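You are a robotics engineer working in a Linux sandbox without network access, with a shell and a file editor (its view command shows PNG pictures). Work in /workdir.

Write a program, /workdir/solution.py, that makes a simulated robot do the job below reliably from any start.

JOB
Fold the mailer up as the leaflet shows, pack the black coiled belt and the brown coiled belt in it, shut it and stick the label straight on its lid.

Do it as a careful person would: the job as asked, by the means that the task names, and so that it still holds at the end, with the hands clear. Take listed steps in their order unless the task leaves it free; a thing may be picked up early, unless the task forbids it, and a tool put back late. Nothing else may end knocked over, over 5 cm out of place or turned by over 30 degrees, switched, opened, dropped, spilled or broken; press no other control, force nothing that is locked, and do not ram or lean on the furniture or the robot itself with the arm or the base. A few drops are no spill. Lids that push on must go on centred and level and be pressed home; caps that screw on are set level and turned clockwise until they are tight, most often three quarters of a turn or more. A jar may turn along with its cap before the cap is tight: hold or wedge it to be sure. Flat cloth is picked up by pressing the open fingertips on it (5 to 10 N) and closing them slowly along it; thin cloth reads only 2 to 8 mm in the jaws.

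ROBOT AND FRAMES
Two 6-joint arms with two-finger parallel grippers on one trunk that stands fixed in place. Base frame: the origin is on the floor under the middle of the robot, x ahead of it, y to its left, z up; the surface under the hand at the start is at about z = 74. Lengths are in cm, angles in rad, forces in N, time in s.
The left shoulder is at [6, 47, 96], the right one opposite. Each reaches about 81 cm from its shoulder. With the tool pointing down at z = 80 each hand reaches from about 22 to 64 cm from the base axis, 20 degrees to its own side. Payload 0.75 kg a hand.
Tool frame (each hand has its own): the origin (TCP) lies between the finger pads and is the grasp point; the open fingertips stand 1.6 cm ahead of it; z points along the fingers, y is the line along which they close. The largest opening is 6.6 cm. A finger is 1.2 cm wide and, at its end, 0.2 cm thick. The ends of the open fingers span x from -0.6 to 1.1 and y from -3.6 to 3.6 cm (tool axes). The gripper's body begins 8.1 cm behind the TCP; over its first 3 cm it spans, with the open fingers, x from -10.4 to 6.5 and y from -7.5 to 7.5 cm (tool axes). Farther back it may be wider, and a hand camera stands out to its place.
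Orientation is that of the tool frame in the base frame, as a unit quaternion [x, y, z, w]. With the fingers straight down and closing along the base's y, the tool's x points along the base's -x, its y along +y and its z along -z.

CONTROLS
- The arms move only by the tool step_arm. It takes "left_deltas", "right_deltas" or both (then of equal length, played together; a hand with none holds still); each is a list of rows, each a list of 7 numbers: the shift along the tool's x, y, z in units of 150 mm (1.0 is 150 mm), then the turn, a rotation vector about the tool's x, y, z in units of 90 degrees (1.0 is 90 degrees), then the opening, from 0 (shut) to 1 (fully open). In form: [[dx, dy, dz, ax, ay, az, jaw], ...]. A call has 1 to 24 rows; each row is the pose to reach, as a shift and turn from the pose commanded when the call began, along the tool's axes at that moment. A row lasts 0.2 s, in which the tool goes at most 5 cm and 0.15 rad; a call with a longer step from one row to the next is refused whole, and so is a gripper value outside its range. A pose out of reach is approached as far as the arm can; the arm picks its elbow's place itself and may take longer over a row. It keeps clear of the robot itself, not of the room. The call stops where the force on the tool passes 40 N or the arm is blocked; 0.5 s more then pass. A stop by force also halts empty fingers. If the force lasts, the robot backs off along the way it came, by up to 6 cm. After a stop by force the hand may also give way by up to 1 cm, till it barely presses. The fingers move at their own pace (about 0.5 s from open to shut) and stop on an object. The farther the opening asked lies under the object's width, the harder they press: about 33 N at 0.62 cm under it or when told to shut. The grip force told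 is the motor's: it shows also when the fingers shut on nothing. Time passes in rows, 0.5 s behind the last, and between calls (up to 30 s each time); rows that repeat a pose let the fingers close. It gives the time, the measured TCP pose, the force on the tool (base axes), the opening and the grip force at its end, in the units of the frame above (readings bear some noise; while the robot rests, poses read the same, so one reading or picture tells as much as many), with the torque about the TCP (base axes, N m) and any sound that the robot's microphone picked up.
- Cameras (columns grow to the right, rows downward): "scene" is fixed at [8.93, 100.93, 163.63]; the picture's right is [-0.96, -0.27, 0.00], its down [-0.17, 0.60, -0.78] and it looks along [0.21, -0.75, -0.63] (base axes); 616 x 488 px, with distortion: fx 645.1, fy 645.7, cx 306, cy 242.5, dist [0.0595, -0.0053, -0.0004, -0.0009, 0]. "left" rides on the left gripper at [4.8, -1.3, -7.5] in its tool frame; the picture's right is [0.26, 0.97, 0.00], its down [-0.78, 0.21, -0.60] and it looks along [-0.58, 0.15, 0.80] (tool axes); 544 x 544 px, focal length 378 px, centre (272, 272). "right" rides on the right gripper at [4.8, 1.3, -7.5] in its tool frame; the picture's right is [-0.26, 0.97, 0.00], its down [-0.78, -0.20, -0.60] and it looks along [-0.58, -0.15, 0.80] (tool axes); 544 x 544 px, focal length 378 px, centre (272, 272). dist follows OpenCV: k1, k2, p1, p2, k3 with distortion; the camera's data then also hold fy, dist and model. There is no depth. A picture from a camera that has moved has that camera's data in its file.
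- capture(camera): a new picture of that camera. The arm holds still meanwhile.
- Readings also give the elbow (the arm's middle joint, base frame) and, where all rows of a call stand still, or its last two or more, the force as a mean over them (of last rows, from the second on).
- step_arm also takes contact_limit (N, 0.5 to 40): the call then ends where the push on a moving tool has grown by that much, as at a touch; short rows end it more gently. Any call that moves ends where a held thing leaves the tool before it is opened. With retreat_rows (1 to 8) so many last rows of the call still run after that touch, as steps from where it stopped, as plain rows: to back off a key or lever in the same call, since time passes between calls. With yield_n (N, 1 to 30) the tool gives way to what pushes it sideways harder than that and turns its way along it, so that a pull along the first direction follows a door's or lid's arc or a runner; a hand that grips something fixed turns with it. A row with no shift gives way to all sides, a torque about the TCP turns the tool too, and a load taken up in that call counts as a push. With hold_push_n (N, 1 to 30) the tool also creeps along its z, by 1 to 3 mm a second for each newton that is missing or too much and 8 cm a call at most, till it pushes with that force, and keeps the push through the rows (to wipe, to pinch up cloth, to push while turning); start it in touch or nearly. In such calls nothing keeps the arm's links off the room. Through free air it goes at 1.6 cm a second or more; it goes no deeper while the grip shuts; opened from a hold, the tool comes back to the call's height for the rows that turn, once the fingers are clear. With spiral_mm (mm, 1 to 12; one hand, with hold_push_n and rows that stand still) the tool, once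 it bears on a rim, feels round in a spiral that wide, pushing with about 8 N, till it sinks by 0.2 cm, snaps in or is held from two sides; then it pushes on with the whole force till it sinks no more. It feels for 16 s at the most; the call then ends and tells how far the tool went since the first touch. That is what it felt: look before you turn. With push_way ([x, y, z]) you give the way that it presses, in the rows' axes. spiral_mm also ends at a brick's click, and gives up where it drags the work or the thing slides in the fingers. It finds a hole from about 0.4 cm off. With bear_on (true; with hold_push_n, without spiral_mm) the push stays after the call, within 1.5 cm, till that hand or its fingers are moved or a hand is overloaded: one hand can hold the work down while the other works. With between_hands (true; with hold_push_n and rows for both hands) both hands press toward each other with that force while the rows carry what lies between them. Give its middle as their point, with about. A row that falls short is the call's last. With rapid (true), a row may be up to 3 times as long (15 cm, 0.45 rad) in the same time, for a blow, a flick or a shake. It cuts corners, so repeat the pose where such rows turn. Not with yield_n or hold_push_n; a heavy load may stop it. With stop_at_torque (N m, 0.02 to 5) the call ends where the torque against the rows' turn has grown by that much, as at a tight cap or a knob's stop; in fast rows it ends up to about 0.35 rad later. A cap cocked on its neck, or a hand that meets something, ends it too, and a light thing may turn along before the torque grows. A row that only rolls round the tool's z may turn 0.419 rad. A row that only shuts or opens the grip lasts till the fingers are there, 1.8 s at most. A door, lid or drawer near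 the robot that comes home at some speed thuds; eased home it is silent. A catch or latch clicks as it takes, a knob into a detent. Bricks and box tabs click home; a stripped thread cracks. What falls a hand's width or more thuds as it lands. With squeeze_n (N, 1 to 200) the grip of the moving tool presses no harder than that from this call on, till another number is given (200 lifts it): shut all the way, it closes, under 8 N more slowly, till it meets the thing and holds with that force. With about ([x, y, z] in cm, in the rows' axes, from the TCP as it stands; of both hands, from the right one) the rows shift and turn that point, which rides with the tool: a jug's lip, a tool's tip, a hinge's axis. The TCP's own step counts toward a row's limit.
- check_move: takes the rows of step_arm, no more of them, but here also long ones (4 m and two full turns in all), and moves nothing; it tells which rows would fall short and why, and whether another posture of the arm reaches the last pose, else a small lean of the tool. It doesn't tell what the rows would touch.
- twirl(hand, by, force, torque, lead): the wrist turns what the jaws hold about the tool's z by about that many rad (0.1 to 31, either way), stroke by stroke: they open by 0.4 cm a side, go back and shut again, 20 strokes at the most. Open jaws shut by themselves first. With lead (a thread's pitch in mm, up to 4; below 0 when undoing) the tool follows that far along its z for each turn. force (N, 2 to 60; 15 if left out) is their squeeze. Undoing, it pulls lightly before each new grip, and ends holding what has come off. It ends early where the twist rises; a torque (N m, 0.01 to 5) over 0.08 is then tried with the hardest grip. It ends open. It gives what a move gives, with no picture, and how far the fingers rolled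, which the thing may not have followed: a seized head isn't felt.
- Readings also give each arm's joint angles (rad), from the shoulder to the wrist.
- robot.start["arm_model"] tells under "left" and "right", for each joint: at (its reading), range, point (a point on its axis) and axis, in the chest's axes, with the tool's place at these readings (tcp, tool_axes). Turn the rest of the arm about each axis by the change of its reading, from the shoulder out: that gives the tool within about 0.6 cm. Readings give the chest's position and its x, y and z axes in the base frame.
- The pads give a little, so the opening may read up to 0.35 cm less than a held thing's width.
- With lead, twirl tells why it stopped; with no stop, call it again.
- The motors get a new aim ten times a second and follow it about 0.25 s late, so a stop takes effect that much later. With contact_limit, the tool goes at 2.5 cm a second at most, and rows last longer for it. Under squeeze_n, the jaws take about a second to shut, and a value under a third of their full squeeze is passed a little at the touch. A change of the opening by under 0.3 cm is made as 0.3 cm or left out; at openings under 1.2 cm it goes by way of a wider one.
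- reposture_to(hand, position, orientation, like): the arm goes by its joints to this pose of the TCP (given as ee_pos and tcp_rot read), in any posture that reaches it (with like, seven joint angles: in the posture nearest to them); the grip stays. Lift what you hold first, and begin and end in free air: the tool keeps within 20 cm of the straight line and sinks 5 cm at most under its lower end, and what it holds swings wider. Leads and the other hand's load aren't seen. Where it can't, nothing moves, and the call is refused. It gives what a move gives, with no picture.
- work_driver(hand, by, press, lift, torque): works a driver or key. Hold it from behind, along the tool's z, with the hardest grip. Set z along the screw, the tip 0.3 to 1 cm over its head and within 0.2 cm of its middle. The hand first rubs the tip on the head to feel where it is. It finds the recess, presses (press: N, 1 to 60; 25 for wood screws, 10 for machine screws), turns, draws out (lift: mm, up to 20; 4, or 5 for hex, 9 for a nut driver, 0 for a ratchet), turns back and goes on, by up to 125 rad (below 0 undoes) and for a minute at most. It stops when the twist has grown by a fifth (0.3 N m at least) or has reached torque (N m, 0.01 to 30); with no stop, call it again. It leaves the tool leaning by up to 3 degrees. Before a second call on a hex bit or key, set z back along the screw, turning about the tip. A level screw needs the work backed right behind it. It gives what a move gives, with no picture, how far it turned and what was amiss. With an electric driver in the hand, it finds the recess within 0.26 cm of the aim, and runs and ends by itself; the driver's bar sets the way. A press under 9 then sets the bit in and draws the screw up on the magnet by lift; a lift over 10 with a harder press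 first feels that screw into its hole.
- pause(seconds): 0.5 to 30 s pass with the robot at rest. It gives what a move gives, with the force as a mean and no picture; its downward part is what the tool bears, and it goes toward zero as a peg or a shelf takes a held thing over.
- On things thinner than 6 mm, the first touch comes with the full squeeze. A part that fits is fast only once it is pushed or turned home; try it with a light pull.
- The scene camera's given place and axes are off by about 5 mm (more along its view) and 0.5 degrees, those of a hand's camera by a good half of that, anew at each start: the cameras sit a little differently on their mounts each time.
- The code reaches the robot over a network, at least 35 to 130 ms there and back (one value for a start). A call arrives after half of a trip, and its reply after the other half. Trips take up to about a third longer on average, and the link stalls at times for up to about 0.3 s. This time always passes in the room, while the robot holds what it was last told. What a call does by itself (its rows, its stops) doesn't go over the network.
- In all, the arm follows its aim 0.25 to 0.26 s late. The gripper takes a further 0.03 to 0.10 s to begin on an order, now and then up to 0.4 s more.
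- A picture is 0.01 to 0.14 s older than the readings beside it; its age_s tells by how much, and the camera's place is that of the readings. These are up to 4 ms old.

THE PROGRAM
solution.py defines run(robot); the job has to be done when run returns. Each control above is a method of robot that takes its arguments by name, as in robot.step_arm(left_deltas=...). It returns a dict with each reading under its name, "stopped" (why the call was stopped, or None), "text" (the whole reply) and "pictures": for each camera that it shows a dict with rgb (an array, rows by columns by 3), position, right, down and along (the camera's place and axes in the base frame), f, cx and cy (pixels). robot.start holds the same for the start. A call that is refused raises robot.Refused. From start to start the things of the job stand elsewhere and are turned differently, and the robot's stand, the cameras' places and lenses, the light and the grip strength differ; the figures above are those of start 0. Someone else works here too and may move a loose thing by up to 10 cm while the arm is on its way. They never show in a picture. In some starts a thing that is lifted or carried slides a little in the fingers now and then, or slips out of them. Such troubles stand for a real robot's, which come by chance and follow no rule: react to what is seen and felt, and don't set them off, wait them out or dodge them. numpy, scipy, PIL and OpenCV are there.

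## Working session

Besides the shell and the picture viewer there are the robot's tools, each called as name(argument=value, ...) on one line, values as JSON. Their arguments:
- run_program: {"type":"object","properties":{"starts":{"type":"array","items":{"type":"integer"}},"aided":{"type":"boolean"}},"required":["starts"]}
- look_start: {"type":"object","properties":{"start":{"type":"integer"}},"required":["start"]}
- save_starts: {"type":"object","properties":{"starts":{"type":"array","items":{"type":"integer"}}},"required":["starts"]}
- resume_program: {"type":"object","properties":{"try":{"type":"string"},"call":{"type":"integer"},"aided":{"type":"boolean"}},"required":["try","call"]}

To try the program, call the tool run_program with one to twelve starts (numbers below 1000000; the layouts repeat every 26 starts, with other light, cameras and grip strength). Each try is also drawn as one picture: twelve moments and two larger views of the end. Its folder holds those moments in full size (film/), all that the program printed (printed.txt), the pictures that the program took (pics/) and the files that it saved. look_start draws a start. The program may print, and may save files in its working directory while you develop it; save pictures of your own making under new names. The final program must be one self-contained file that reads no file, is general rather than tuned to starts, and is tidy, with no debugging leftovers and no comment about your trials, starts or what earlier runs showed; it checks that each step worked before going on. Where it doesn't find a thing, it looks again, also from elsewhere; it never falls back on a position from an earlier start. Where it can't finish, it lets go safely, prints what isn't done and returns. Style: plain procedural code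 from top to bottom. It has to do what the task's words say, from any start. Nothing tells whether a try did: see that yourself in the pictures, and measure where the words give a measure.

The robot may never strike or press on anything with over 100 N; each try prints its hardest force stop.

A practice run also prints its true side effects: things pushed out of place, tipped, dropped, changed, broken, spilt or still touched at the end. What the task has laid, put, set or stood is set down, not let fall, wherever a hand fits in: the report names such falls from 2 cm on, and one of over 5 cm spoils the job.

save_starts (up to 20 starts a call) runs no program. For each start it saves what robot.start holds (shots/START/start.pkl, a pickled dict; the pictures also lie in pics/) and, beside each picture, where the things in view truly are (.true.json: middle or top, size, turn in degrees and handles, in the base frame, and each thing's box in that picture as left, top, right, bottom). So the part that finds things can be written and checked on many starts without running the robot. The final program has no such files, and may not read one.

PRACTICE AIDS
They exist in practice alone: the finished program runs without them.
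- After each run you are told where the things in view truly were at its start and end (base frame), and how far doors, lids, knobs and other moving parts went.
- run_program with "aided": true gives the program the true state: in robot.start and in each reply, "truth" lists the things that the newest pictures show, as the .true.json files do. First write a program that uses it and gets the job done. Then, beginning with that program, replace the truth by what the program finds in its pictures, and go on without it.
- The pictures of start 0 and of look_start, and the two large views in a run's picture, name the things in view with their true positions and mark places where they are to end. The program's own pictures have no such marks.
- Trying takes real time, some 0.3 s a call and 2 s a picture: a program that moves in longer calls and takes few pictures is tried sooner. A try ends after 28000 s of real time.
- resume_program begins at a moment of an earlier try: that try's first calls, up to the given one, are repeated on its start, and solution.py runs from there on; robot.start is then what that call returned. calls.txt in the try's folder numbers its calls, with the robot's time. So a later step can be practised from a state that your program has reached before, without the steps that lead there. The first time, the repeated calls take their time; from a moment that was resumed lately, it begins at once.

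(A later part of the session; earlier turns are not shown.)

```bash
cd /workdir; cat src/c_setup.py src/d_room.py
```

```text
# ---------------------------------------------------------------- what stands on the table

MAP_STEP = 0.5
MAP = np.stack([*np.meshgrid(np.arange(5, 90, MAP_STEP), np.arange(-60, 75, MAP_STEP), indexing='ij'),
                np.full((170, 270), TABLE)], -1)
BELT_RADIUS, BELT_HEIGHT, FEEDER_HEIGHT = 2.6, 1.8, 7.5
LABEL = np.array(both_sides([(-4, 3), (4, 3)]))
FEEDER = np.array(both_sides([(-1.65, 6), (10.15, 6)]))


def steepness(view, points):
    """How steeply a camera looks down on points: 1 is straight down, 0 is out of the picture or behind a finger."""
    free, rays = np.ones(view['grey'].shape, np.uint8), points - view['place']
    if view['name'] in HANDS:
        free = cv2.fillPoly(free, FINGER_SHADES, 0)[:, ::SIDE[view['name']]]
    seen = sample(free, project(view, points), 0) * (rays @ view['axes'][:, 2] > 1)
    return -rays[..., 2] / np.linalg.norm(rays, axis=-1) * seen


def top_view(views, height):
    """The table from above, pieced together from the steepest views; true for things of this height."""
    points = MAP + height * Z
    steepest, rgb = np.zeros(MAP.shape[:2]), np.zeros(MAP.shape, np.float32)
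    for view in views:
        steep = steepness(view, points)
        take = steep > steepest
        rgb[take] = sample_rgb(view, project(view, points[take])) / np.percentile(view['grey'], 90)
        steepest = np.maximum(steepest, steep)
    return rgb


def card_and_table(rgb):
    """Masks of what is card-coloured and of what is as pale as the table, which counts as 1."""
    grey = rgb.mean(-1)
    share = (rgb[..., 0] - rgb[..., 2]) / (grey + 0.1)
    return (share > 0.2) & (share < 0.8) & (grey > 0.16), (abs(share) < 0.1) & (grey > 0.45)


def painted(polygon, pose):
    """The cells of the map that a polygon covers."""
    cells = (polygon @ rot(2, pose[2])[:2, :2].T + pose[:2] - MAP[0, 0, :2]) / MAP_STEP
    return cv2.fillPoly(np.zeros(MAP.shape[:2], np.uint8), [np.int32(cells[:, ::-1] + 0.5)], 1)


def widened(mask, by):
    return distance_transform_edt(mask == 0) * MAP_STEP <= by


def drawn(polygon):
    return painted(polygon, np.r_[MAP[60, 60, :2], 0]) > 0


def locate(parts):
    """How well and where some `drawn` shapes together best cover the evidence (0 to 1) that goes with each."""
    best = (-1, None)
    for yaw in range(-180, 180, 3):
        score = 1
        for shape, evidence in parts:
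            turned = cv2.warpAffine(np.float32(shape[:121, :121] / shape.sum()),
                                    cv2.getRotationMatrix2D((60, 60), yaw, 1), (121, 121))
            score = score * cv2.matchTemplate(np.pad(np.float32(evidence), 60), turned, cv2.TM_CCORR)
        i, j = np.unravel_index(score.argmax(), score.shape)
        best = max(best, (score[i, j], np.r_[MAP[i, j, :2], np.radians(yaw)]), key=lambda x: x[0])
    return best


def find_blank(views):
    """The rough place of the flat blank, or None."""
    card, table = np.sum([card_and_table(top_view([view], 0)) for view in views], 0)
    share, blank = (card + 0.15) / (card + table + 0.3), drawn(OUTLINE)
    score, box = locate([(blank, share), (widened(blank, 3) & ~blank, 1 - share)])
    return box if score > 0.42 else None


def find_label(views):
    """The rough place of the printed label on its dark feeder, X pointing into the feeder, or None."""
    grey = top_view(views, FEEDER_HEIGHT).mean(2)
    pale, label, feeder = np.clip(grey * 4 - 1.7, 0, 1), drawn(LABEL), drawn(FEEDER)
    ink = cv2.dilate(np.uint8(cv2.morphologyEx(grey, cv2.MORPH_BLACKHAT, np.ones((4, 4))) > 0.12), np.ones((3, 3)))
    score, label = locate([(label, pale), (drawn(0.7 * LABEL), ink), (feeder & ~label, (1 - pale) * (grey > 0)),
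                           (widened(feeder, 9) & ~widened(feeder, 5), grey > 0.4)])
    return label if score > 0.25 else None


def colour_of(place, views):
    """The colour of a belt that lies at a place, or None if it is no belt's."""
    ring = np.array([[place[0] + 1.8 * cos(a), place[1] + 1.8 * sin(a), TABLE + BELT_HEIGHT] for a in range(0, 360, 15)])
    arcs = [sample_rgb(view, project(view, ring[steepness(view, ring) > 0.6])) for view in views]
    seen = [np.median(arc, 0) for arc in arcs if len(arc) > 11]
    if not seen:
        return None
    red, green, blue = np.exp(np.mean(np.log(np.array(seen) + 1), 0))
    if red < 1.12 * green:
        return 'black'
    if red > 1.45 * green + 2 * (green - blue):
        return 'red'
    return 'brown' if red - green > 1.4 * (green - blue) else None


def find_belts(views):
    """The rough places of the belts, by colour: dark rings with something paler all round."""
    green = top_view(views, BELT_HEIGHT)[..., 1]
    x, y = np.mgrid[-9:10, -9:10] * MAP_STEP
    radius, contrasts = np.hypot(x, y), []
    for a in range(0, 360, 45):
        sector = x * cos(a) + y * sin(a) > cos(25) * radius
        inner, outer = (cv2.filter2D(green, -1, np.float32(mask / mask.sum())) for mask in
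                        (sector & (abs(radius - 1.7) < 0.6), sector & (abs(radius - 3.7) < 0.6)))
        contrasts.append((outer - inner) / (outer + 0.1) * (inner > 0.02))
    open_table = cv2.blur(np.float32(green > 0.45), (31, 31))
    score, belts = np.sort(contrasts, 0)[:4].mean(0) * np.minimum(1, 1.4 * open_table) ** 2, {}
    score[(MAP[..., :2] @ S['edge'][0] < S['edge'][1] + 2) | (np.linalg.norm(MAP[..., :2], axis=2) > 85)] = 0
    score[painted(np.array(PANELS['floor'][3]), S['box']) > 0] = 0
    while score.max() > 0.3:
        place = MAP[np.unravel_index(score.argmax(), score.shape)][:2].copy()
        belts.setdefault(colour_of(place, views), place)
        score[np.linalg.norm(MAP[..., :2] - place, axis=2) < 2 * BELT_RADIUS] = 0
    belts.pop(None, None)
    return belts


def find_table_edge(rgb):
    """The table's near edge, as its inward normal and its distance from the robot."""
    card, table = card_and_table(rgb)
    near = (np.linalg.norm(MAP[..., :2] - [30, 0], axis=2) < 50) & (rgb.sum(2) > 0) & ~card
    cells, votes, lines = MAP[near][:, :2], np.where(table[near], 1, -1), []
    for angle in range(-80, 81):
        normal = np.array([cos(angle), sin(angle)])
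        strips, depths = np.histogram(cells @ normal, np.arange(0, 45, MAP_STEP), weights=votes)
        steps = np.convolve(strips, [1] * 8 + [-1] * 8, 'valid')
        lines.append((steps.max(), normal, depths[steps.argmax() + 8]))
    return max(lines, key=lambda line: line[0])[1:]


def find_leaflet(rgb):
    """The heights of the leaning leaflet over the map.  It shows by its pictures, which are card-coloured too."""
    normal, edge = S['edge']
    others = painted(OUTLINE, S['box'])
    for belt in S['belts'].values():
        others[np.linalg.norm(MAP[..., :2] - belt, axis=2) < BELT_RADIUS] = 1
    prints = card_and_table(rgb)[0] & ~widened(others, 3) & (MAP[..., :2] @ normal > edge + 25)
    prints = cv2.morphologyEx(prints.astype(np.uint8), cv2.MORPH_OPEN, np.ones((4, 4)))
    count, groups = cv2.connectedComponents(widened(prints, 6).astype(np.uint8))
    if count < 2:
        return np.zeros(prints.shape)
    cells = MAP[(groups == np.bincount(groups[prints > 0]).argmax()) & (prints > 0)][:, :2]
    hull = cv2.convexHull(np.float32(np.vstack([cells, cells + 30 * normal])))[:, 0]
    return 0.9 * MAP_STEP * distance_transform_edt(widened(painted(hull, np.zeros(3)), 5.5))


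def survey(views):
    """Find the table's edge, the leaflet, the feeder and the belts.  True if all that is needed was seen."""
    flat = top_view(views, 0)
    S['edge'], S['label'] = find_table_edge(flat), find_label(views)
    S['belts'] = find_belts(views)
    S['leaflet'] = find_leaflet(flat)
    return S['label'] is not None and 'black' in S['belts'] and 'brown' in S['belts']


# ---------------------------------------------------------------- getting ready

def park_pose(h):
    return Pose(np.array([27.0, 36.0 * SIDE[h], 101.0]), DOWN, 1.0)


def viewing_pose(target, distance, lean, roll):
    """A pose whose camera looks at a point, the fingers leaning by (x, y) and rolled."""
    R = frame([lean[0], lean[1], -1], [-sin(roll), cos(roll), 0])
    return Pose(target - R @ (np.array([4.8, 0, -7.5]) + distance * unit([-0.42, 0, 0.9])), R, 1.0)


def overview(attempt):
    """Pictures of the whole table from high above, from other places at each attempt."""
    views, (ahead, aside) = [], [(0, 0), (5, 5), (-4, 8), (4, -4)][attempt]
    for h, s in SIDE.items():
        for x, y, lean in ((38, 4, (-0.2, -0.45)), (58, 18, (0.05, -0.3)), (42, 38, (-0.25, 0))):
            target = np.array([x + ahead, s * (y + aside), TABLE])
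            move(step=4, **{h: viewing_pose(target, 44, (lean[0], s * lean[1]), 0)})
            views.append(look(h))
        move(step=4, **{h: park_pose(h)})
    return views


def calibration_poses(h):
    """Some well spread poses from which the hand sees much of the blank's outline."""
    rng = np.random.default_rng(S['effort'])
    poses = []
    for _ in range(8000):
        target = to_base([rng.uniform(-3, 16), rng.uniform(-11, 11), 0])
        pose = viewing_pose(target, rng.uniform(20, 32), rng.uniform(-0.7, 0.7, 2), rng.uniform(-100, 100))
        p, R = pose[:2]
        if (86 < p[2] < 98 and 27 < p[0] < 50 and (p - 20 * R[:, 2])[0] > 26 and slack(h, p, R) > 0.15
                and abs(inverse(h, p, R)[3]) < 1.3):
            poses.append(pose)
    if len(poses) < 20:
        raise Trouble('the mailer lies out of reach')
    joints = np.array([inverse(h, pose.p, pose.R) for pose in poses[:250]]) * [2, 2, 1.5, 1, 1, 0.6]
    chosen = [int(np.argmin(np.linalg.norm(joints - joints.mean(0), axis=1)))]
    while len(chosen) < 7:
        chosen.append(int(np.argmax(np.linalg.norm(joints[:, None] - joints[chosen], axis=2).min(1))))
    return [poses[i] for i in sorted(chosen, key=lambda i: joints[i, 5])]


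def balance(h, views):
    """Take a hand camera's colour cast from the table round the blank's far part."""
    ring = placed((RIM + 3 * RIM_OUT)[RIM[:, 0] > -5], S['box'])
    pixels = np.vstack([sample_rgb(view, project(view, ring[steepness(view, ring) > 0])) for view in views])
    pixels = pixels[pixels.mean(1) > np.median(pixels.mean(1))]
    cast = np.median(pixels / pixels.mean(1, keepdims=True), 0)
    S['white'][h] = S['white'][h] * cast
    for view in views:
        view.update(colours(view['rgb'] / cast))


def calibrate():
    """Learn how each hand and its camera really sit, from pictures of the blank, which are returned."""
    views = []
    for h in HANDS:
        for pose in calibration_poses(h):
            move(step=4, **{h: pose})
            views.append(look(h))
        move(step=4, **{h: park_pose(h)})
        balance(h, [view for view in views if view['name'] == h])
    for view in views:
        view['match'] = match_blank(view, S['box'])
    if any(sum(v['name'] == h and v['match'] is not None for v in views) < 4 for h in HANDS):
        raise Trouble('too little of the blank is seen')
    misfit = fit_arms(views)
    note('calibrated', misfit)
    for h in HANDS:
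        S[h]['goal'] = Pose(*forward(h, S[h]['q'] + joint_error(S[h]['cal'], S[h]['q'])), 1.0)
    if misfit > 1.5:
        raise Trouble('the pictures of the blank do not agree')
    for view in views:
        place_camera(view, S[view['name']]['cal'])
    return views


# ---------------------------------------------------------------- keeping clear

def shell(near, far):
    """Points on a block between two rectangles (x from, x to, y from, y to, z)."""
    points, layers = [], np.linspace(near, far, int(abs(near[4] - far[4])) + 2)
    for x0, x1, y0, y1, z in layers:
        x, y = np.meshgrid(np.linspace(x0, x1, int(x1 - x0) + 2), np.linspace(y0, y1, int(y1 - y0) + 2))
        outer = np.isin(x, (x0, x1)) | np.isin(y, (y0, y1)) | (z == near[4])
        points += [(a, b, z) for a, b in zip(x[outer], y[outer])]
    return np.array(points)


def panel_points(outline):
    outline = np.float32(outline)
    grid = np.meshgrid(*[np.linspace(a, b, int((b - a) / 0.5) + 2) for a, b in zip(outline.min(0), outline.max(0))])
    return np.array([(x, y, CARD / 2) for x, y in np.reshape(grid, (2, -1)).T
                     if cv2.pointPolygonTest(outline, (float(x), float(y)), True) > -0.05])


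FINGER = np.vstack([shell((-0.17, 0.79, 0, 0.2, 1.65), (-0.6, 1.1, 0, 0.35, 0.6)),
                    shell((-0.6, 1.1, 0, 0.35, 0.6), (-2.8, 2.8, 0, 2.6, -5)),
                    shell((-2.8, 2.8, 0, 2.6, -5), (-2.8, 2.8, 0, 2.6, -7.4))])
HAND_BODY = np.vstack([shell((-2.6, 2.6, -7.6, 7.6, -7.4), (-2.6, 2.6, -7.6, 7.6, -10.3)),
                       shell((2.6, 6.5, -3, 3, -7), (2.6, 6.5, -3, 3, -9.5)),
                       shell((-11, -2.6, -2.2, 2.2, -9.5), (-11, -2.6, -2.2, 2.2, -13.5)),
                       shell((-3.2, 3.2, -3.2, 3.2, -10.3), (-3.2, 3.2, -3.2, 3.2, -23))[::2]])
PANEL_POINTS = {name: panel_points(panel[3]) for name, panel in PANELS.items()}


def hand_points(pose):
    finger = FINGER + pose.jaw * GAP / 2 * Y
    return np.vstack([finger, finger * [1, -1, 1], HAND_BODY]) @ pose.R.T + pose.p


def stacked(poses):
    return np.array([pose.p for pose in poses]), np.array([pose.R for pose in poses])


def mailer_points():
    return placed(np.vstack([folded(name, points, S['fold']) for name, points in PANEL_POINTS.items()]), S['box'])


def map_room(without=()):
    """Note for each place over the map how far it is from the leaflet, the feeder and the belts."""
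    heights = S['leaflet'].copy()
    heights[(painted(FEEDER, S['label']) | painted(LABEL, S['label'])) > 0] = FEEDER_HEIGHT
    for colour, belt in S['belts'].items():
        if colour not in without and colour not in S['inside']:
            heights[np.linalg.norm(MAP[..., :2] - belt, axis=2) < BELT_RADIUS + 0.3] = BELT_HEIGHT
    free = np.arange(0, 26, MAP_STEP) >= np.minimum(heights, 18)[..., None]
    S['room'] = np.float32(distance_transform_edt(free) - distance_transform_edt(~free) + 0.5 - free) * MAP_STEP


def room_gap(points):
    cells = np.clip(np.int32((points - MAP[0, 0]) / MAP_STEP + 0.5), 0, np.array(S['room'].shape) - 1)
    return S['room'][cells[..., 0], cells[..., 1], cells[..., 2]]


def hand_gap(points):
    """As `room_gap`, but also from the robot's own trunk."""
    return np.minimum(room_gap(points), np.maximum(points[..., 0] - 16.2, points[..., 2] - 87.5))


def lack(have, need):
    return np.maximum(need - have, 0) ** 2


def cramp(gaps, need):
    """The cost of gaps that are narrower than is comfortable."""
    return lack(gaps, need) + 20 * lack(gaps, 0.8)


def strain(h, p, R):
    """The cost of poses near or beyond the arm's limits."""
    spare = slack(h, p, R)
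    return 50 * lack(spare, 0.2) + 1000 * lack(spare, 0.05)


def crowding(h):
    """A function that tells for poses of a hand how badly they crowd anything or strain the arm."""
    near = cKDTree(np.vstack([mailer_points(), hand_points(S[OTHER[h]]['goal'])]))

    def measure(poses):
        points = np.array([hand_points(pose) for pose in poses])
        gaps = np.min([near.query(points, distance_upper_bound=2.5)[0], hand_gap(points), points[..., 2] - TABLE], 0)
        return cramp(gaps.min(1), 2.5) + strain(h, *stacked(poses))
    return measure


def leg(h, a, b):
    """Poses on a straight line from a to b, with the wrist turning the way that its joints allow."""
    q0, q1 = inverse(h, a.p, a.R), inverse(h, b.p, b.R)
    n = int(max(np.linalg.norm(b.p - a.p) / 2, abs(q1 - q0).max() / 0.2)) + 1
    return [between(a, b, t)._replace(R=forward(h, q0 + (q1 - q0) * t)[1]) for t in np.arange(1, n) / n] + [b]


def travel(h, pose):
    """Go to a pose through free air, by the clearest of some ways."""
    if 'rehearsal' in S:
        S[h]['goal'] = pose
        return S['rehearsal'][h].append(pose)
    first, measure, out = S[h]['goal']._replace(push=np.zeros(3)), crowding(h), SIDE[h] * box_axes()[:, 1]

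    def cost(a, b):
        return measure(leg(h, a, b)).sum() + 0.05 * np.linalg.norm(b.p - a.p)

    def stand_offs(end):
        back, front = -end.R[:, 2], -box_axes()[:, 0]
        return [end._replace(p=end.p + by) for by in (0, 6 * Z, 7 * back, 13 * Z, 4 * back + 9 * out + 4 * Z,
                                                      6 * back + 13 * out + 10 * Z, 5 * back + 5 * front + 12 * Z)]
    starts, ends = [(cost(first, a), a) for a in stand_offs(first)], [(cost(b, pose), b) for b in stand_offs(pose)]
    best = (np.inf, None, None)
    for least, a, b in sorted([(c + d, a, b) for c, a in starts for d, b in ends], key=lambda way: way[0]):
        if least + 0.05 * np.linalg.norm(b.p - a.p) < best[0] - 0.2:
            best = min(best, (least + cost(a, b), a, b), key=lambda way: way[0])
    _, a, b = best
    move(step=4, **{h: [way for way in (a, *leg(h, a, b)[1:-1:2], b, pose) if way is not first]})


def park(h):
    if 'room' not in S:
        move(step=4, **{h: park_pose(h)})
    elif 'rehearsal' not in S:
        travel(h, park_pose(h)._replace(jaw=float(S[h]['holds'] != 'label')))


# ---------------------------------------------------------------- finding room for a step

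def rehearse(steps, sliding=False):
    """Think steps through: the poses that each hand would take and the points that the mailer would cover."""
    before = dict(S)
    S.update({key: copy.copy(S[key]) for key in ('fold', 'belts', 'locked', 'tries', *HANDS)},
             rehearsal=dict(left=[], right=[], card=[], sliding=sliding))
    try:
        for step, *args in steps:
            step(*args)
        S['rehearsal']['card'].append(mailer_points())
        return S['rehearsal']
    finally:
        S.clear()
        S.update(before)


def undersides(clouds):
    """Of many points, the lowest over each square cm."""
    points = np.vstack(clouds)
    points = points[np.argsort(points[:, 2])]
    return points[np.unique(np.round(points[:, :2]) @ [1000, 1], return_index=True)[1]]


def carried(points, boxes):
    """Where points get to that ride with the mailer to each of several places."""
    turns = Rotation.from_rotvec(boxes[:, 2:] * Z).as_matrix()
    return to_box(points) @ turns.transpose(0, 2, 1) + np.c_[boxes[:, :2], np.full(len(boxes), TABLE)][:, None]


def strain_at(h, poses, boxes):
    """The worst strain of poses that ride with the mailer, for each of several places."""
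    (p, R), turns = stacked(poses), Rotation.from_rotvec((boxes[:, 2:] - S['box'][2]) * Z).as_matrix()
    return strain(h, carried(p, boxes), turns[:, None] @ R).max(1)


def place_cost(steps):
    """A function that tells for places of the mailer how cramped and strained some steps would be there."""
    need = rehearse(steps)
    poses = {h: need[h][::1 + len(need[h]) // 80] + need[h][-1:] + [S[h]['goal']] * (S[h]['holds'] == 'pinch')
             for h in HANDS}
    hands = undersides([hand_points(pose) for h in HANDS for pose in poses[h]])
    card = undersides([mailer_points(), *need['card']])[::2]
    feet = np.vstack([hands[hands[:, 2] < TABLE + 0.7], placed([(x, y, 0) for x, y in PANELS['floor'][3]], S['box'])])
    return lambda boxes: (cramp(hand_gap(carried(hands, boxes)).min(1), 2) + cramp(room_gap(carried(card, boxes)).min(1), 1.7)
                          + cramp((carried(feet, boxes)[..., :2] @ S['edge'][0]).min(1) - S['edge'][1], 2.5)
                          + sum(strain_at(h, poses[h], boxes) for h in HANDS if poses[h]))


def best_place(steps, later=()):
    """The cost and the place of the mailer at which some steps go best; later ones count for a little."""
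    here, now = S['box'], place_cost(steps)
    if now(here[None])[0] < 0.9:
        return 0, here
    ahead = place_cost([*steps, *later]) if later else now
    load = undersides([mailer_points(), *(hand_points(S[h]['goal']) for h in HANDS if S[h]['holds'] == 'pinch')])[::2]
    room = min(1.0, room_gap(load).min())

    def cost(boxes):
        sweep = np.min([room_gap(carried(load, here + t * (boxes - here))).min(1) for t in (0.2, 0.4, 0.6, 0.8)], 0)
        return (now(boxes) + 0.5 * np.log1p(ahead(boxes)) + 40 * lack(sweep, room)
                + 0.005 * np.linalg.norm((boxes - here) * [1, 1, 15], axis=1))
    grid, best = np.mgrid[-7:8, -7:8, -4:5].reshape(3, -1).T * [1, 1, 0.07], here
    for boxes in (3 * grid, grid[abs(grid[:, :2]).max(1) < 5]):
        best = best + boxes[cost(best + boxes).argmin()]
    stay, go = now(np.array([here, best]))
    return (go, best) if go < 0.8 * stay - 0.3 else (stay, here)


def watch(h, target, way, distance):
    """Take a picture of a point from about this direction."""
    rng, now = np.random.default_rng(0), inverse(h, *S[h]['goal'][:2])
    poses = [viewing_pose(target, distance, rng.normal(-way[:2] / way[2], 0.45), rng.uniform(-150, 150))
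             for _ in range(400)]
    p, R = stacked(poses)
    costs = (12 * np.linalg.norm(R @ unit([0.42, 0, -0.9]) - unit(way), axis=1) + 500 * lack(slack(h, p, R), 0.25)
             + 0.5 * np.linalg.norm(inverse(h, p, R).T - now, axis=1) + 2 * lack(1.3, abs(inverse(h, p, R)[3]))
             + 0.3 * lack((p + R @ MOUNT[0])[:, 0], 19))
    few = np.argsort(costs)[:25]
    travel(h, poses[few[np.argmin(costs[few] + 2 * crowding(h)([poses[i] for i in few]))]])
    return look(h)
```

```bash
cd /workdir; cat src/e_track.py src/f_hold.py
```

```text
# ---------------------------------------------------------------- following the mailer
# A state is a row of numbers: the mailer's place, its creases' angles, and a small shift of each picture.

TRUNK_EDGE = np.array([17.8, 0, 87.5])
CREASES = list(PANELS)[1:]
ANGLES = slice(3, 3 + len(CREASES))
CORNERS = [np.array([(x, y, CARD / 2) for x, y in panel[3]]) for panel in PANELS.values()]
MIDDLES = np.array([corners.mean(0) for corners in CORNERS])
LIMITS = {'front': (0, 120), 'back': (0, 120), 'lid': (-25, 93), 'tuck': (-10, 125), 'ear': (-55, 125),
          'wing': (-15, 130), 'outer': (0, 93), 'top': (0, 100), 'inner': (0, 110)}
SIDE_SHAPES = np.array([(0, top, inner) for top in (0, 15, 30, 45) for inner in (0, 12, 25)] + [(90, 90, 90)]
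                       + [(outer, top, inner) for outer in range(15, 70, 9) for top in range(15, 61, 15)
                          for inner in (12, 35, 60)])
LID_SHAPES = np.array([(lid, tuck) for lid in range(0, 91, 6) for tuck in (0, 25, 50, 68, 88)])


def limits(name):
    """The angles that a crease can have; a locked side holds its ears and the long walls, a low lid its wings."""
    first, last = name.split()[0], name.split()[-1]
    if last == 'wing' and S['fold']['lid'] > 60:
        return 88, 100
    if first in S['locked'] and last != 'wing':
        return 89.5, 90
    return (84, 93) if S['locked'] and name in ('front', 'back') else LIMITS[last]


def blank_chart():
    """For each square mm of the flat blank, the number of the panel that it belongs to."""
    chart = np.full((600, 600), -1, np.int32)
    for k, corners in enumerate(CORNERS):
        cv2.fillPoly(chart, [np.int32(10 * corners[:, 1::-1] + 300.5)], k)
    return chart


def charted(points):
    cells = np.clip(10 * points[..., :2] + 300.5, 0, 599).astype(np.int32)
    return CHART[cells[..., 0], cells[..., 1]]


def panel_edges():
    """Points along all panels' edges: the point, its outward normal, its panel, and the panel across a crease."""
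    found = []
    for k, (corners, (parent, crease, way, _)) in enumerate(zip(CORNERS, PANELS.values())):
        clockwise = cv2.contourArea(np.float32(corners[:, :2]), True) < 0
        for point, out in zip(*along_outline(corners[::1 if clockwise else -1, :2], 0.7, 0.6)):
            beyond = charted(point + 0.15 * out)
            if parent and abs(point @ way - crease) < 0.01:
                found.append((point - CARD / 2 * Z, out, k, list(PANELS).index(parent)))
            elif beyond < 0 or PANELS[list(PANELS)[beyond]][0] != list(PANELS)[k]:
                found.append((point - CARD / 2 * Z, out, k, k))
    return [np.array(column) for column in zip(*found)]


CHART = blank_chart()
EDGE, EDGE_OUT, EDGE_PANEL, EDGE_ACROSS = panel_edges()


def panel_frames(states):
    """For each state, every panel's turn and shift from the flat blank to the base frame."""
    frames = {'floor': (Rotation.from_rotvec(states[:, 2:3] * Z).as_matrix(),
                        np.c_[states[:, :2], np.full(len(states), TABLE)])}
    for name, angles in zip(CREASES, states[:, ANGLES].T):
        parent, crease, way, _ = PANELS[name]
        (R, t), hinge = frames[parent], crease * way + CARD / 2 * Z
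        turned = R @ Rotation.from_rotvec(np.radians(angles)[:, None] * [way[1], -way[0], 0]).as_matrix()
        frames[name] = turned, t + (R - turned) @ hinge
    return [np.stack(part, 1) for part in zip(*frames.values())]


def robot_mask(view):
    """Where a hand's picture may show the robot's own fingers, its other hand or its trunk."""
    mask = cv2.fillPoly(np.zeros(view['grey'].shape, np.uint8), FINGER_SHADES, 1)[:, ::SIDE[view['name']]].copy()
    other = hand_points(view['other hand'])
    for u, v in np.int32(project(view, other[(other - view['place']) @ view['axes'][:, 2] > 4])):
        cv2.circle(mask, (int(u), int(v)), 14, 1, -1)
    rays = np.dstack([(np.indices(mask.shape).T - view['centre']) / view['f'], np.ones(mask.shape)]) @ view['axes'].T
    ahead, _, up = TRUNK_EDGE - view['place']
    return mask | (rays @ [-up, 0, ahead] < 0) * (up < 0)


def read_card(view):
    """Add to a picture where it shows card (1) or background (-1), and how sharp its edges are in each direction."""
    grey, white = view['grey'], np.percentile(view['grey'], 90)
    share = view['warm'] / (grey + 0.06 * white)
    card = np.clip((share - 0.13) / 0.12, 0, 1)
    bare = (1 - card) * np.clip(grey / white * 8 - 1.8, 0, 1) * (1 - robot_mask(view))
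    unknown = cv2.morphologyEx(np.uint8(card + bare < 0.5), cv2.MORPH_OPEN, np.ones((7, 7)))
    known = 1 - cv2.dilate(unknown, np.ones((9, 9)))
    slopes = [np.array(np.gradient(image))[::-1] for image in (np.log(grey + 0.1 * white), 1.5 * np.minimum(share, 0.4))]
    tensor = sum(np.dstack([gx * gx, 2 * gx * gy, gy * gy]) for gx, gy in slopes)
    strength = tensor[..., 0] + tensor[..., 2]
    tensor *= (known * cv2.dilate(card, np.ones((5, 5))) / (strength + SOFT ** 2))[..., None]
    view['card'] = cv2.resize(np.float32(card - bare), None, fx=0.25, fy=0.25, interpolation=cv2.INTER_AREA)
    view['edges'] = {blur: cv2.GaussianBlur(np.float32(np.dstack([tensor * np.hypot(1, blur / 2), known])), (0, 0), blur)
                     for blur in (5, 2.5, 1)}


SOFT, BASE, AREA = 0.035, 0.33, 0.04


def outline_score(view, frames, shifts):
    """How much card, less background, the panels cover in a picture."""
    R, t = frames
    polygons = [np.int32(np.clip(4 * (project(view, corners @ R[:, k].transpose(0, 2, 1) + t[:, k, None])
                                      + shifts[:, None] - 1.5), -1e4, 1e4)) for k, corners in enumerate(CORNERS)]
    scores = []
    for state in zip(*polygons):
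        mask = np.zeros(view['card'].shape, np.float32)
        for polygon in state:
            cv2.fillConvexPoly(mask, polygon, 1, shift=4)
        scores.append(np.vdot(mask, view['card']))
    return np.array(scores)


def edge_weights(view, frames):
    """How much the lower and the upper border of each edge point should show in a picture."""
    R, t = frames
    points = np.einsum('knij,nj->kni', R[:, EDGE_PANEL], EDGE) + t[:, EDGE_PANEL]
    eyes = np.einsum('kpji,kpj->kpi', R, view['place'] - t)
    hidden = False
    for k in range(len(PANELS)):
        eye = eyes[:, k, None].astype(np.float32)
        rays = (points - view['place']).astype(np.float32) @ R[:, k].astype(np.float32)
        reach = (CARD / 2 - eye[..., 2]) / (rays[..., 2] + 1e-6)
        hidden |= ((reach > 0) & (reach < 0.999) & (EDGE_PANEL != k) & (EDGE_ACROSS != k)
                   & (charted(eye + reach[..., None] * rays) == k))
    above = eyes[..., 2] > CARD / 2
    end_on = ((eyes[:, EDGE_PANEL] - EDGE) * EDGE_OUT).sum(2) > 0
    faces = np.stack([~above[:, EDGE_PANEL] | end_on, above[:, EDGE_PANEL] | end_on], 1)
    bent_by = 1 - (R[..., 2][:, EDGE_PANEL] * R[..., 2][:, EDGE_ACROSS]).sum(2)
    shows = np.where(EDGE_PANEL == EDGE_ACROSS, 1, np.minimum(2 * bent_by, 1) * ~(above[:, EDGE_PANEL] & above[:, EDGE_ACROSS]))
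    return faces * (shows * ~hidden / faces.sum(1))[:, None]


def edge_pixels(view, frames, shifts):
    """The pixels of the edge points' two borders, and the edges' normals in the picture."""
    R, t = frames[0][:, EDGE_PANEL], frames[1][:, EDGE_PANEL]
    points = np.einsum('knij,nj->kni', R, EDGE) + t
    pixels = np.stack([project(view, points + side * CARD / 2 * R[..., 2]) for side in (-1, 1)], 1)
    along = project(view, points + 0.1 * np.einsum('knij,nj->kni', R, np.cross(EDGE_OUT, Z))) - pixels.mean(1)
    return pixels + shifts[:, None, None], along[..., ::-1] * [1, -1] / (np.linalg.norm(along, axis=2, keepdims=True) + 1e-6)


def edge_score(view, frames, shifts, weights, blur):
    """How many of the edges that should show in a picture do so, less those that do not."""
    pixels, n = edge_pixels(view, frames, shifts)
    found = cv2.remap(view['edges'][blur], np.float32(pixels.reshape(len(pixels), -1, 2)), None, cv2.INTER_LINEAR)
    found, (nx, ny) = found.reshape(len(pixels), 2, -1, 4), np.moveaxis(n, 2, 0)[:, :, None]
    across = found[..., 0] * nx * nx + found[..., 1] * nx * ny + found[..., 2] * ny * ny
    return (weights * (np.tanh(across) - BASE * found[..., 3])).sum((1, 2))


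def fit_mailer(views, expected):
    """The state that best explains some pictures and is not needlessly far from the expected one."""
    scale = np.r_[0.3, 0.3, 0.02, [4] * len(CREASES), [3] * 2 * len(views)]
    low, high = (np.r_[[-np.inf * s] * 3, [limits(name)[k] for name in CREASES], [-12 * s] * 2 * len(views)]
                 for k, s in enumerate((1, -1)))

    def shifts(states):
        return states[:, ANGLES.stop:].reshape(len(states), -1, 2).transpose(1, 0, 2)

    def surprise(states):
        off = ((states - expected) / scale) ** 2
        return 0.1 * np.log1p(off[:, :3].sum(1)) + 0.8 * np.log1p(off[:, ANGLES] / 2).sum(1) + off[:, ANGLES.stop:].sum(1)

    def score(states, blur=None):
        frames = panel_frames(states)
        heights = np.einsum('kpj,pj->kp', frames[0][:, :, 2], MIDDLES) + frames[1][..., 2]
        total = -surprise(states) - 100 * lack(heights, TABLE).sum(1)
        for view, shift in zip(views, shifts(states)):
            total += AREA * outline_score(view, frames, shift)
            if blur:
                total += edge_score(view, frames, shift, edge_weights(view, frames), blur)
        return total

    def scan(state, columns, values, blur=None):
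        states = np.tile(state, (len(values) + 1, 1))
        states[1:, columns] = values
        states = np.unique(np.clip(states, low, high), axis=0)
        return states[score(states, blur).argmax()]

    def polish(state, blur):
        weights = [edge_weights(view, panel_frames(state[None])) for view in views]
        nudges = 0.06 * blur * np.vstack([np.zeros(len(state)), np.eye(len(state)), -np.eye(len(state))])

        def loss(x):
            states = (x + nudges) * scale
            frames = panel_frames(states)
            losses = surprise(states) - sum(edge_score(view, frames, shift, weight, blur)
                                            for view, shift, weight in zip(views, shifts(states), weights))
            return losses[0], (losses[1:len(x) + 1] - losses[len(x) + 1:]) / (0.12 * blur)
        bounds = np.clip(state / scale + np.array([[-blur], [blur]]), low / scale, high / scale).T
        return scale * minimize(loss, state / scale, jac=True, bounds=bounds, options=dict(maxfun=14)).x

    state = np.clip(expected, low, high)
    for n, size in ((6, 2.0), (3, 0.7), (2, 0.25)):
        grid = np.mgrid[-n:n + 1, -n:n + 1, -3:4].reshape(3, -1).T * [1, 1, 0.06] * size
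        state = scan(state, [0, 1, 2], state[:3] + grid)
    state = polish(polish(state, 5), 2.5)
    for _ in range(3):
        before = state
        for name, shapes in (('lid', LID_SHAPES), ('left outer', SIDE_SHAPES), ('right outer', SIDE_SHAPES)):
            state = scan(state, 3 + CREASES.index(name) + np.arange(shapes.shape[1]), shapes, 5)
        for k in range(ANGLES.start, ANGLES.stop):
            state = scan(state, [k], np.arange(low[k], high[k], 4)[:, None], 2.5)
        state = polish(state, 2.5)
        if abs(state - before)[ANGLES].max() < 5:
            break
    return polish(state, 1)


def agreement(views, state):
    """How well the edges that should show in some pictures do so: 0 is no better than chance."""
    frames, found, wanted = panel_frames(state[None]), 0, 20
    for view, shift in zip(views, state[ANGLES.stop:].reshape(-1, 1, 2)):
        weights = edge_weights(view, frames)
        found += edge_score(view, frames, shift, weights, 1)[0]
        wanted += (weights * sample(view['edges'][1][..., 3], edge_pixels(view, frames, shift)[0])).sum()
    return found / wanted


def track(views):
    """Bring the mailer's place and its creases' angles up to date, if some pictures show it well."""
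    for view in views:
        read_card(view)
    state = fit_mailer(views, np.r_[S['box'], [S['fold'][name] for name in CREASES], np.zeros(2 * len(views))])
    S['agreement'] = agreement(views, state)
    if S['agreement'] > 0.1:
        S['box'], S['fold'] = state[:3], {**S['fold'], **dict(zip(CREASES, state[ANGLES]))}
        return True


def observe(h):
    """Look at the mailer with a free hand, and again if it is not where it was.  Returns the pictures."""
    seen = True
    for _ in range(0 if 'rehearsal' in S else 4):
        was, middle, distance = S['box'], to_base([1, 3 * SIDE[h], 4]), 31 if seen else 44
        views = [watch(h, middle, box_axes() @ mirror(h) @ way, distance)
                 for way in ([-0.42, 0.2, 0.88], [-0.12, 0.74, 0.66])]
        seen = track(views)
        if seen and np.linalg.norm((S['box'] - was) * [1, 1, 12]) < 5:
            return views
    if 'rehearsal' not in S:
        raise Trouble('the mailer is not seen clearly')


# ---------------------------------------------------------------- holding the mailer

def raised(pose, by):
    return pose._replace(p=pose.p + by * Z, push=np.zeros(3))


def drawn_back(pose, by):
    return pose._replace(p=pose.p - by * pose.R[:, 2], push=np.zeros(3))


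def touch_down(h, point, R, jaw, finger=0):
    """Set a fingertip on the surface at a point; returns the height at which it reads there."""
    level = np.array(point, float) + (0.48 * abs(R[2, 0]) + 0.28 * abs(R[2, 1])) * Z
    travel(h, at(h, level + 3 * Z, R, jaw, finger))
    move(**{h: at(h, level + 1.2 * Z, R, jaw, finger)})
    lag = tip(h, finger)[2] - level[2] - 1.2
    for depth in (0.3, 0.6, 0.9):
        move(step=0.4, **{h: at(h, level - (depth + lag) * Z, R, jaw, finger)})
        if tip(h, finger)[2] > level[2] - depth + 0.12 or 'rehearsal' in S:
            break
    note('touch', lag, depth, tip(h, finger)[2] - level[2]) if depth > 0.3 else 0
    return tip(h, finger)[2]


def hold(h, point, R, force, jaw=0.0):
    """Press the mailer on the table with the fingertips."""
    if not S[h]['holds']:
        level = touch_down(h, point, R, jaw)
        move(**{h: at(h, [*point[:2], level], R, jaw, push=-force * Z)})
        S[h]['holds'] = 'press'


def lift_off(h, height=3.0):
    goal, S[h]['holds'] = S[h]['goal'], None
    move(**{h: [raised(goal, 0), raised(goal, 1), raised(goal, height)]})


def pinch(h, pose, jaw, run):
    """Come along the fingers to a pose, with them so far open, and shut them."""
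    travel(h, drawn_back(pose._replace(jaw=jaw), run))
    move(step=1.2, rest=2, **{h: [pose._replace(jaw=jaw), pose]})
    S[h]['holds'] = 'pinch'


def let_go(h, jaw, run=5):
    goal, S[h]['holds'] = drawn_back(S[h]['goal'], 0), None
    move(**{h: [goal, goal._replace(jaw=jaw), goal._replace(jaw=jaw), drawn_back(goal._replace(jaw=jaw), run)]})


def grip_side_wall(h):
    """Hold the mailer by a finished side wall."""
    if S[h]['holds'] != 'pinch':
        pinch(h, at(h, [-1.3, 8.48, 4.5], leaning(-44, 0)), 0.5, 6)
        move(**{h: S[h]['goal']._replace(push=-20 * Z)})


def release(h):
    if S[h]['holds'] == 'pinch':
        let_go(h, 0.5, 6)
    elif S[h]['holds'] == 'belt':
        put_back_belt(h)
    elif S[h]['holds'] == 'press':
        lift_off(h)


# ---------------------------------------------------------------- shifting the mailer

def carry(place):
    """Take the mailer along with the hands that hold it."""
    goals = {h: S[h]['goal'] for h in HANDS if S[h]['holds']}
    ways, here = {h: [] for h in goals}, S['box']
    for box in np.linspace(here, place, 7):
        for h, goal in goals.items():
            ways[h].append(Pose(carried(goal.p[None], box[None])[0, 0], rot(2, box[2] - here[2]) @ goal.R, goal.jaw,
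                                goal.push * (S[h]['holds'] == 'press')))
    S['box'] = place
    move(step=0.9, **{h: way + [way[-1]._replace(push=goals[h].push)] for h, way in ways.items()})


def drag(place):
    """Slide and turn the mailer with a fingertip of each hand pressed on its flat parts, if there is room for them."""
    for h in HANDS:
        release(h)
        park(h)
    path, card = np.linspace(S['box'], place, 7), mailer_points()
    walls = cKDTree(card[card[:, 2] > TABLE + 1])

    def cost(h, point, R):
        pose = at(h, point, R)
        points = hand_points(pose)[::2]
        return (strain_at(h, [pose, raised(pose, 4)], path).max() + cramp(hand_gap(carried(points, path)).min(), 2)
                + cramp(walls.query(points, distance_upper_bound=2)[0].min(), 2) + 0.3 * (R[2, 2] + 1) + 1 / point[1]
                + cramp((SIDE[h] * to_box(points)[:, 1]).min(), 1.5))
    grips = {h: min(((h, [x, y, CARD], leaning(ahead, aside, closing))
                     for x in (-3, 0, 3) for y in (6.5, 12, 18)[:3 if angle(h, 'outer') + angle(h, 'inner') < 10 else 1]
                     for ahead in (-25, -8, 10) for aside in (0, 15, 30) for closing in range(-135, 181, 45)),
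                    key=lambda grip: cost(*grip)) for h in HANDS}
    note('drag', *[(grip[1][:2], round(cost(*grip), 1)) for grip in grips.values()])
    if max(cost(*grip) for grip in grips.values()) < 8:
        for grip in grips.values():
            hold(*grip, 13)
        carry(place)
        for _ in range(4):
            lags = {h: (S[h]['goal'].p - true_pose(h)[0]) * [1, 1, 0] for h in HANDS}
            if max(map(np.linalg.norm, lags.values())) > 0.4:
                move(rest=1, **{h: S[h]['goal']._replace(push=S[h]['goal'].push + 2 * lags[h]) for h in HANDS})
        note('lags', *[to_box(S[h]['goal'].p) - to_box(true_pose(h)[0]) for h in HANDS], *[S[h]['goal'].push for h in HANDS])
        for h in HANDS:
            lift_off(h, 4)
        park('right')


def make_room(*steps, rounds=3):
    """Shift the mailer, if need be, to where some steps can be done."""
    if 'rehearsal' in S and not S['rehearsal']['sliding']:
        return
    for _ in range(rounds):
        place = best_place(steps, [(fold_the_rest if S['locked'] else fold_first_corner,)])[1]
        if place is S['box']:
            return
        holder = next((h for h in HANDS if S[h]['holds'] == 'pinch'), None)
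        if 'rehearsal' in S:
            for S['box'] in np.linspace(S['box'], place, 7):
                S['rehearsal']['card'].append(mailer_points())
            return
        if holder:
            park(OTHER[holder])
            carry(place)
        else:
            drag(place)
        observe(OTHER[holder or 'right'])


def take_over(h):
    """Let this hand alone hold the mailer, by its side wall."""
    if S[h]['holds'] != 'pinch':
        make_room((release, OTHER[h]), (grip_side_wall, h))
        release(OTHER[h])
        grip_side_wall(h)
        observe(OTHER[h])


# ---------------------------------------------------------------- bending panels

def own(h, name):
    """A panel's full name; of a pair, the one on this hand's side is meant."""
    return name if name in PANELS else h + ' ' + name


def angle(h, name):
    return S['fold'][own(h, name)]


def bent(h, fold):
    return {**S['fold'], **{own(h, name): a for name, a in fold.items()}}


def expect(h, fold):
    S['fold'] = bent(h, fold)


def spot(h, name, point, fold):
    """Where a point of the flat blank is at these crease angles, in the terms of `at`."""
    return mirror(h) @ folded(own(h, name), mirror(h) @ point, bent(h, fold))


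def axes(h, name, fold):
    """How a panel is turned at these crease angles, in the terms of `at`."""
    return mirror(h) @ panel_pose(own(h, name), bent(h, fold))[0] @ mirror(h)


def bend(h, folds, pose_for, step=1.5):
    """Move the hand as `pose_for` says while the creases go through these angles."""
    way, last = [], {name: angle(h, name) for fold in folds for name in fold}
    for fold in folds:
        stages = [{name: a + u * (fold.get(name, a) - a) for name, a in last.items()} for u in np.arange(1, 7) / 6]
        way, last = way + [pose_for(stage) for stage in stages], stages[-1]
    expect(h, last)
    move(step=step, **{h: way})


def pinched(h, name, point, R):
    """For `bend`: the shut hand keeps its place and its axes on a panel."""
    return lambda fold: at(h, spot(h, name, point, fold), axes(h, name, fold) @ R)


def pitched(out, pitch, finger, side=0):
    """Tool axes that close along `out` and lean that way, with the given finger as the outer one."""
    along = out * sin(pitch) + Z * cos(pitch)
    return frame(-along * cos(side) - np.cross(Z, out) * sin(side), finger * (out * cos(pitch) - Z * sin(pitch)))


def pry(h, foot, out, reach, finger, top, force):
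    """Bend a flat panel up to an angle with a fingertip that presses on its edge, so that it stays a little raised.

    `foot` lies under the crease, and the edge lies `reach` from it along `out`.  The finger pushes towards the
    other hand, which braces itself against it, so that the mailer neither turns nor slides.
    """
    foot, R = np.array([*foot, 0.0]), pitched(out, 9, finger)
    foot = foot + touch_down(h, foot + (reach + 0.8) * out, R, 0.7, finger) * Z
    other = S[OTHER[h]]['goal']
    held, across = mirror(h) @ to_box(other.p + other.R @ tip_in_tool(0, 0)) - foot, np.cross(Z, out)
    skew = held @ across / (reach - held @ out) * across

    def radial(a):
        return cos(a) * out + sin(a) * Z

    def on_arc(a, r, push=(0, 0, 0)):
        return at(h, foot + r * radial(a), R, 0.7, finger, push)

    def radius():
        d = tip(h, finger) - foot
        return np.hypot(d[2], d @ out)
    braced = other._replace(push=other.push + max(5, force - 9) * box_axes() @ mirror(h) @ (out - skew))
    move(step=0.3, **{h: [on_arc(0, reach - 0.1, f * (skew - out) - 10 * Z) for f in (force / 2, force)],
                      OTHER[h]: [other, braced]})
    edge = radius()
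    for a in np.linspace(0, top, int(top / 11) + 1)[1:]:
        push = 3 * radial(a + 90) + force * np.interp(a, [38, 80], [1, 0.45]) * (cos(a) * skew - radial(a))
        move(step=0.25, rest=2, **{h: on_arc(a, edge - 0.1, push)})
        if radius() < reach - 0.8:
            break
    note('pry', edge - reach, a, radius() - edge)
    move(step=1, **{h: [on_arc(a, edge + 0.3), on_arc(a, edge + 1.3), on_arc(35, reach + 2.5)], OTHER[h]: other})


def scoop(h, foot, out, reach, finger, pitch, depth, side=0):
    """Run the outer finger under a lifted edge and raise the panel till it lies on the pad."""
    foot, R = np.array([*foot, 0.0]), pitched(out, pitch, finger, side)
    level = touch_down(h, foot + (reach + 0.8) * out, R, 1.0, finger)
    along = sin(pitch) * out + cos(pitch) * Z
    way = [at(h, foot + (reach - 0.3) * out + level * Z, R, 1.0, finger, -3 * Z)]
    for a in np.linspace(0, 90 - pitch, 7)[1:]:
        edge = foot + reach * (cos(a) * out + sin(a) * Z) + CARD / 2 * Z
        under = min(depth, (edge[2] - level) / cos(pitch))
        way.append(at(h, edge - under * along - 0.4 * (1 - a / (90 - pitch)) * out, R, 1.0, finger))
    move(step=0.6, **{h: way})


def do(h, holding, step, done, *later):
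    """Unless it is done already: make room for a step, do it while the other hand holds, and see that it has worked."""
    S['effort'] = min(S['tries'].get((step.__name__, h), 0), 3)
    if done():
        return
    make_room((holding, OTHER[h]), (step, h), *((step, h) for step in later))
    holding(OTHER[h])
    S['tries'][step.__name__, h] = S['effort'] + 1
    step(h)
    observe(h)
    if not done():
        raise Trouble(step.__name__.replace('_', ' ') + ' did not work')
```

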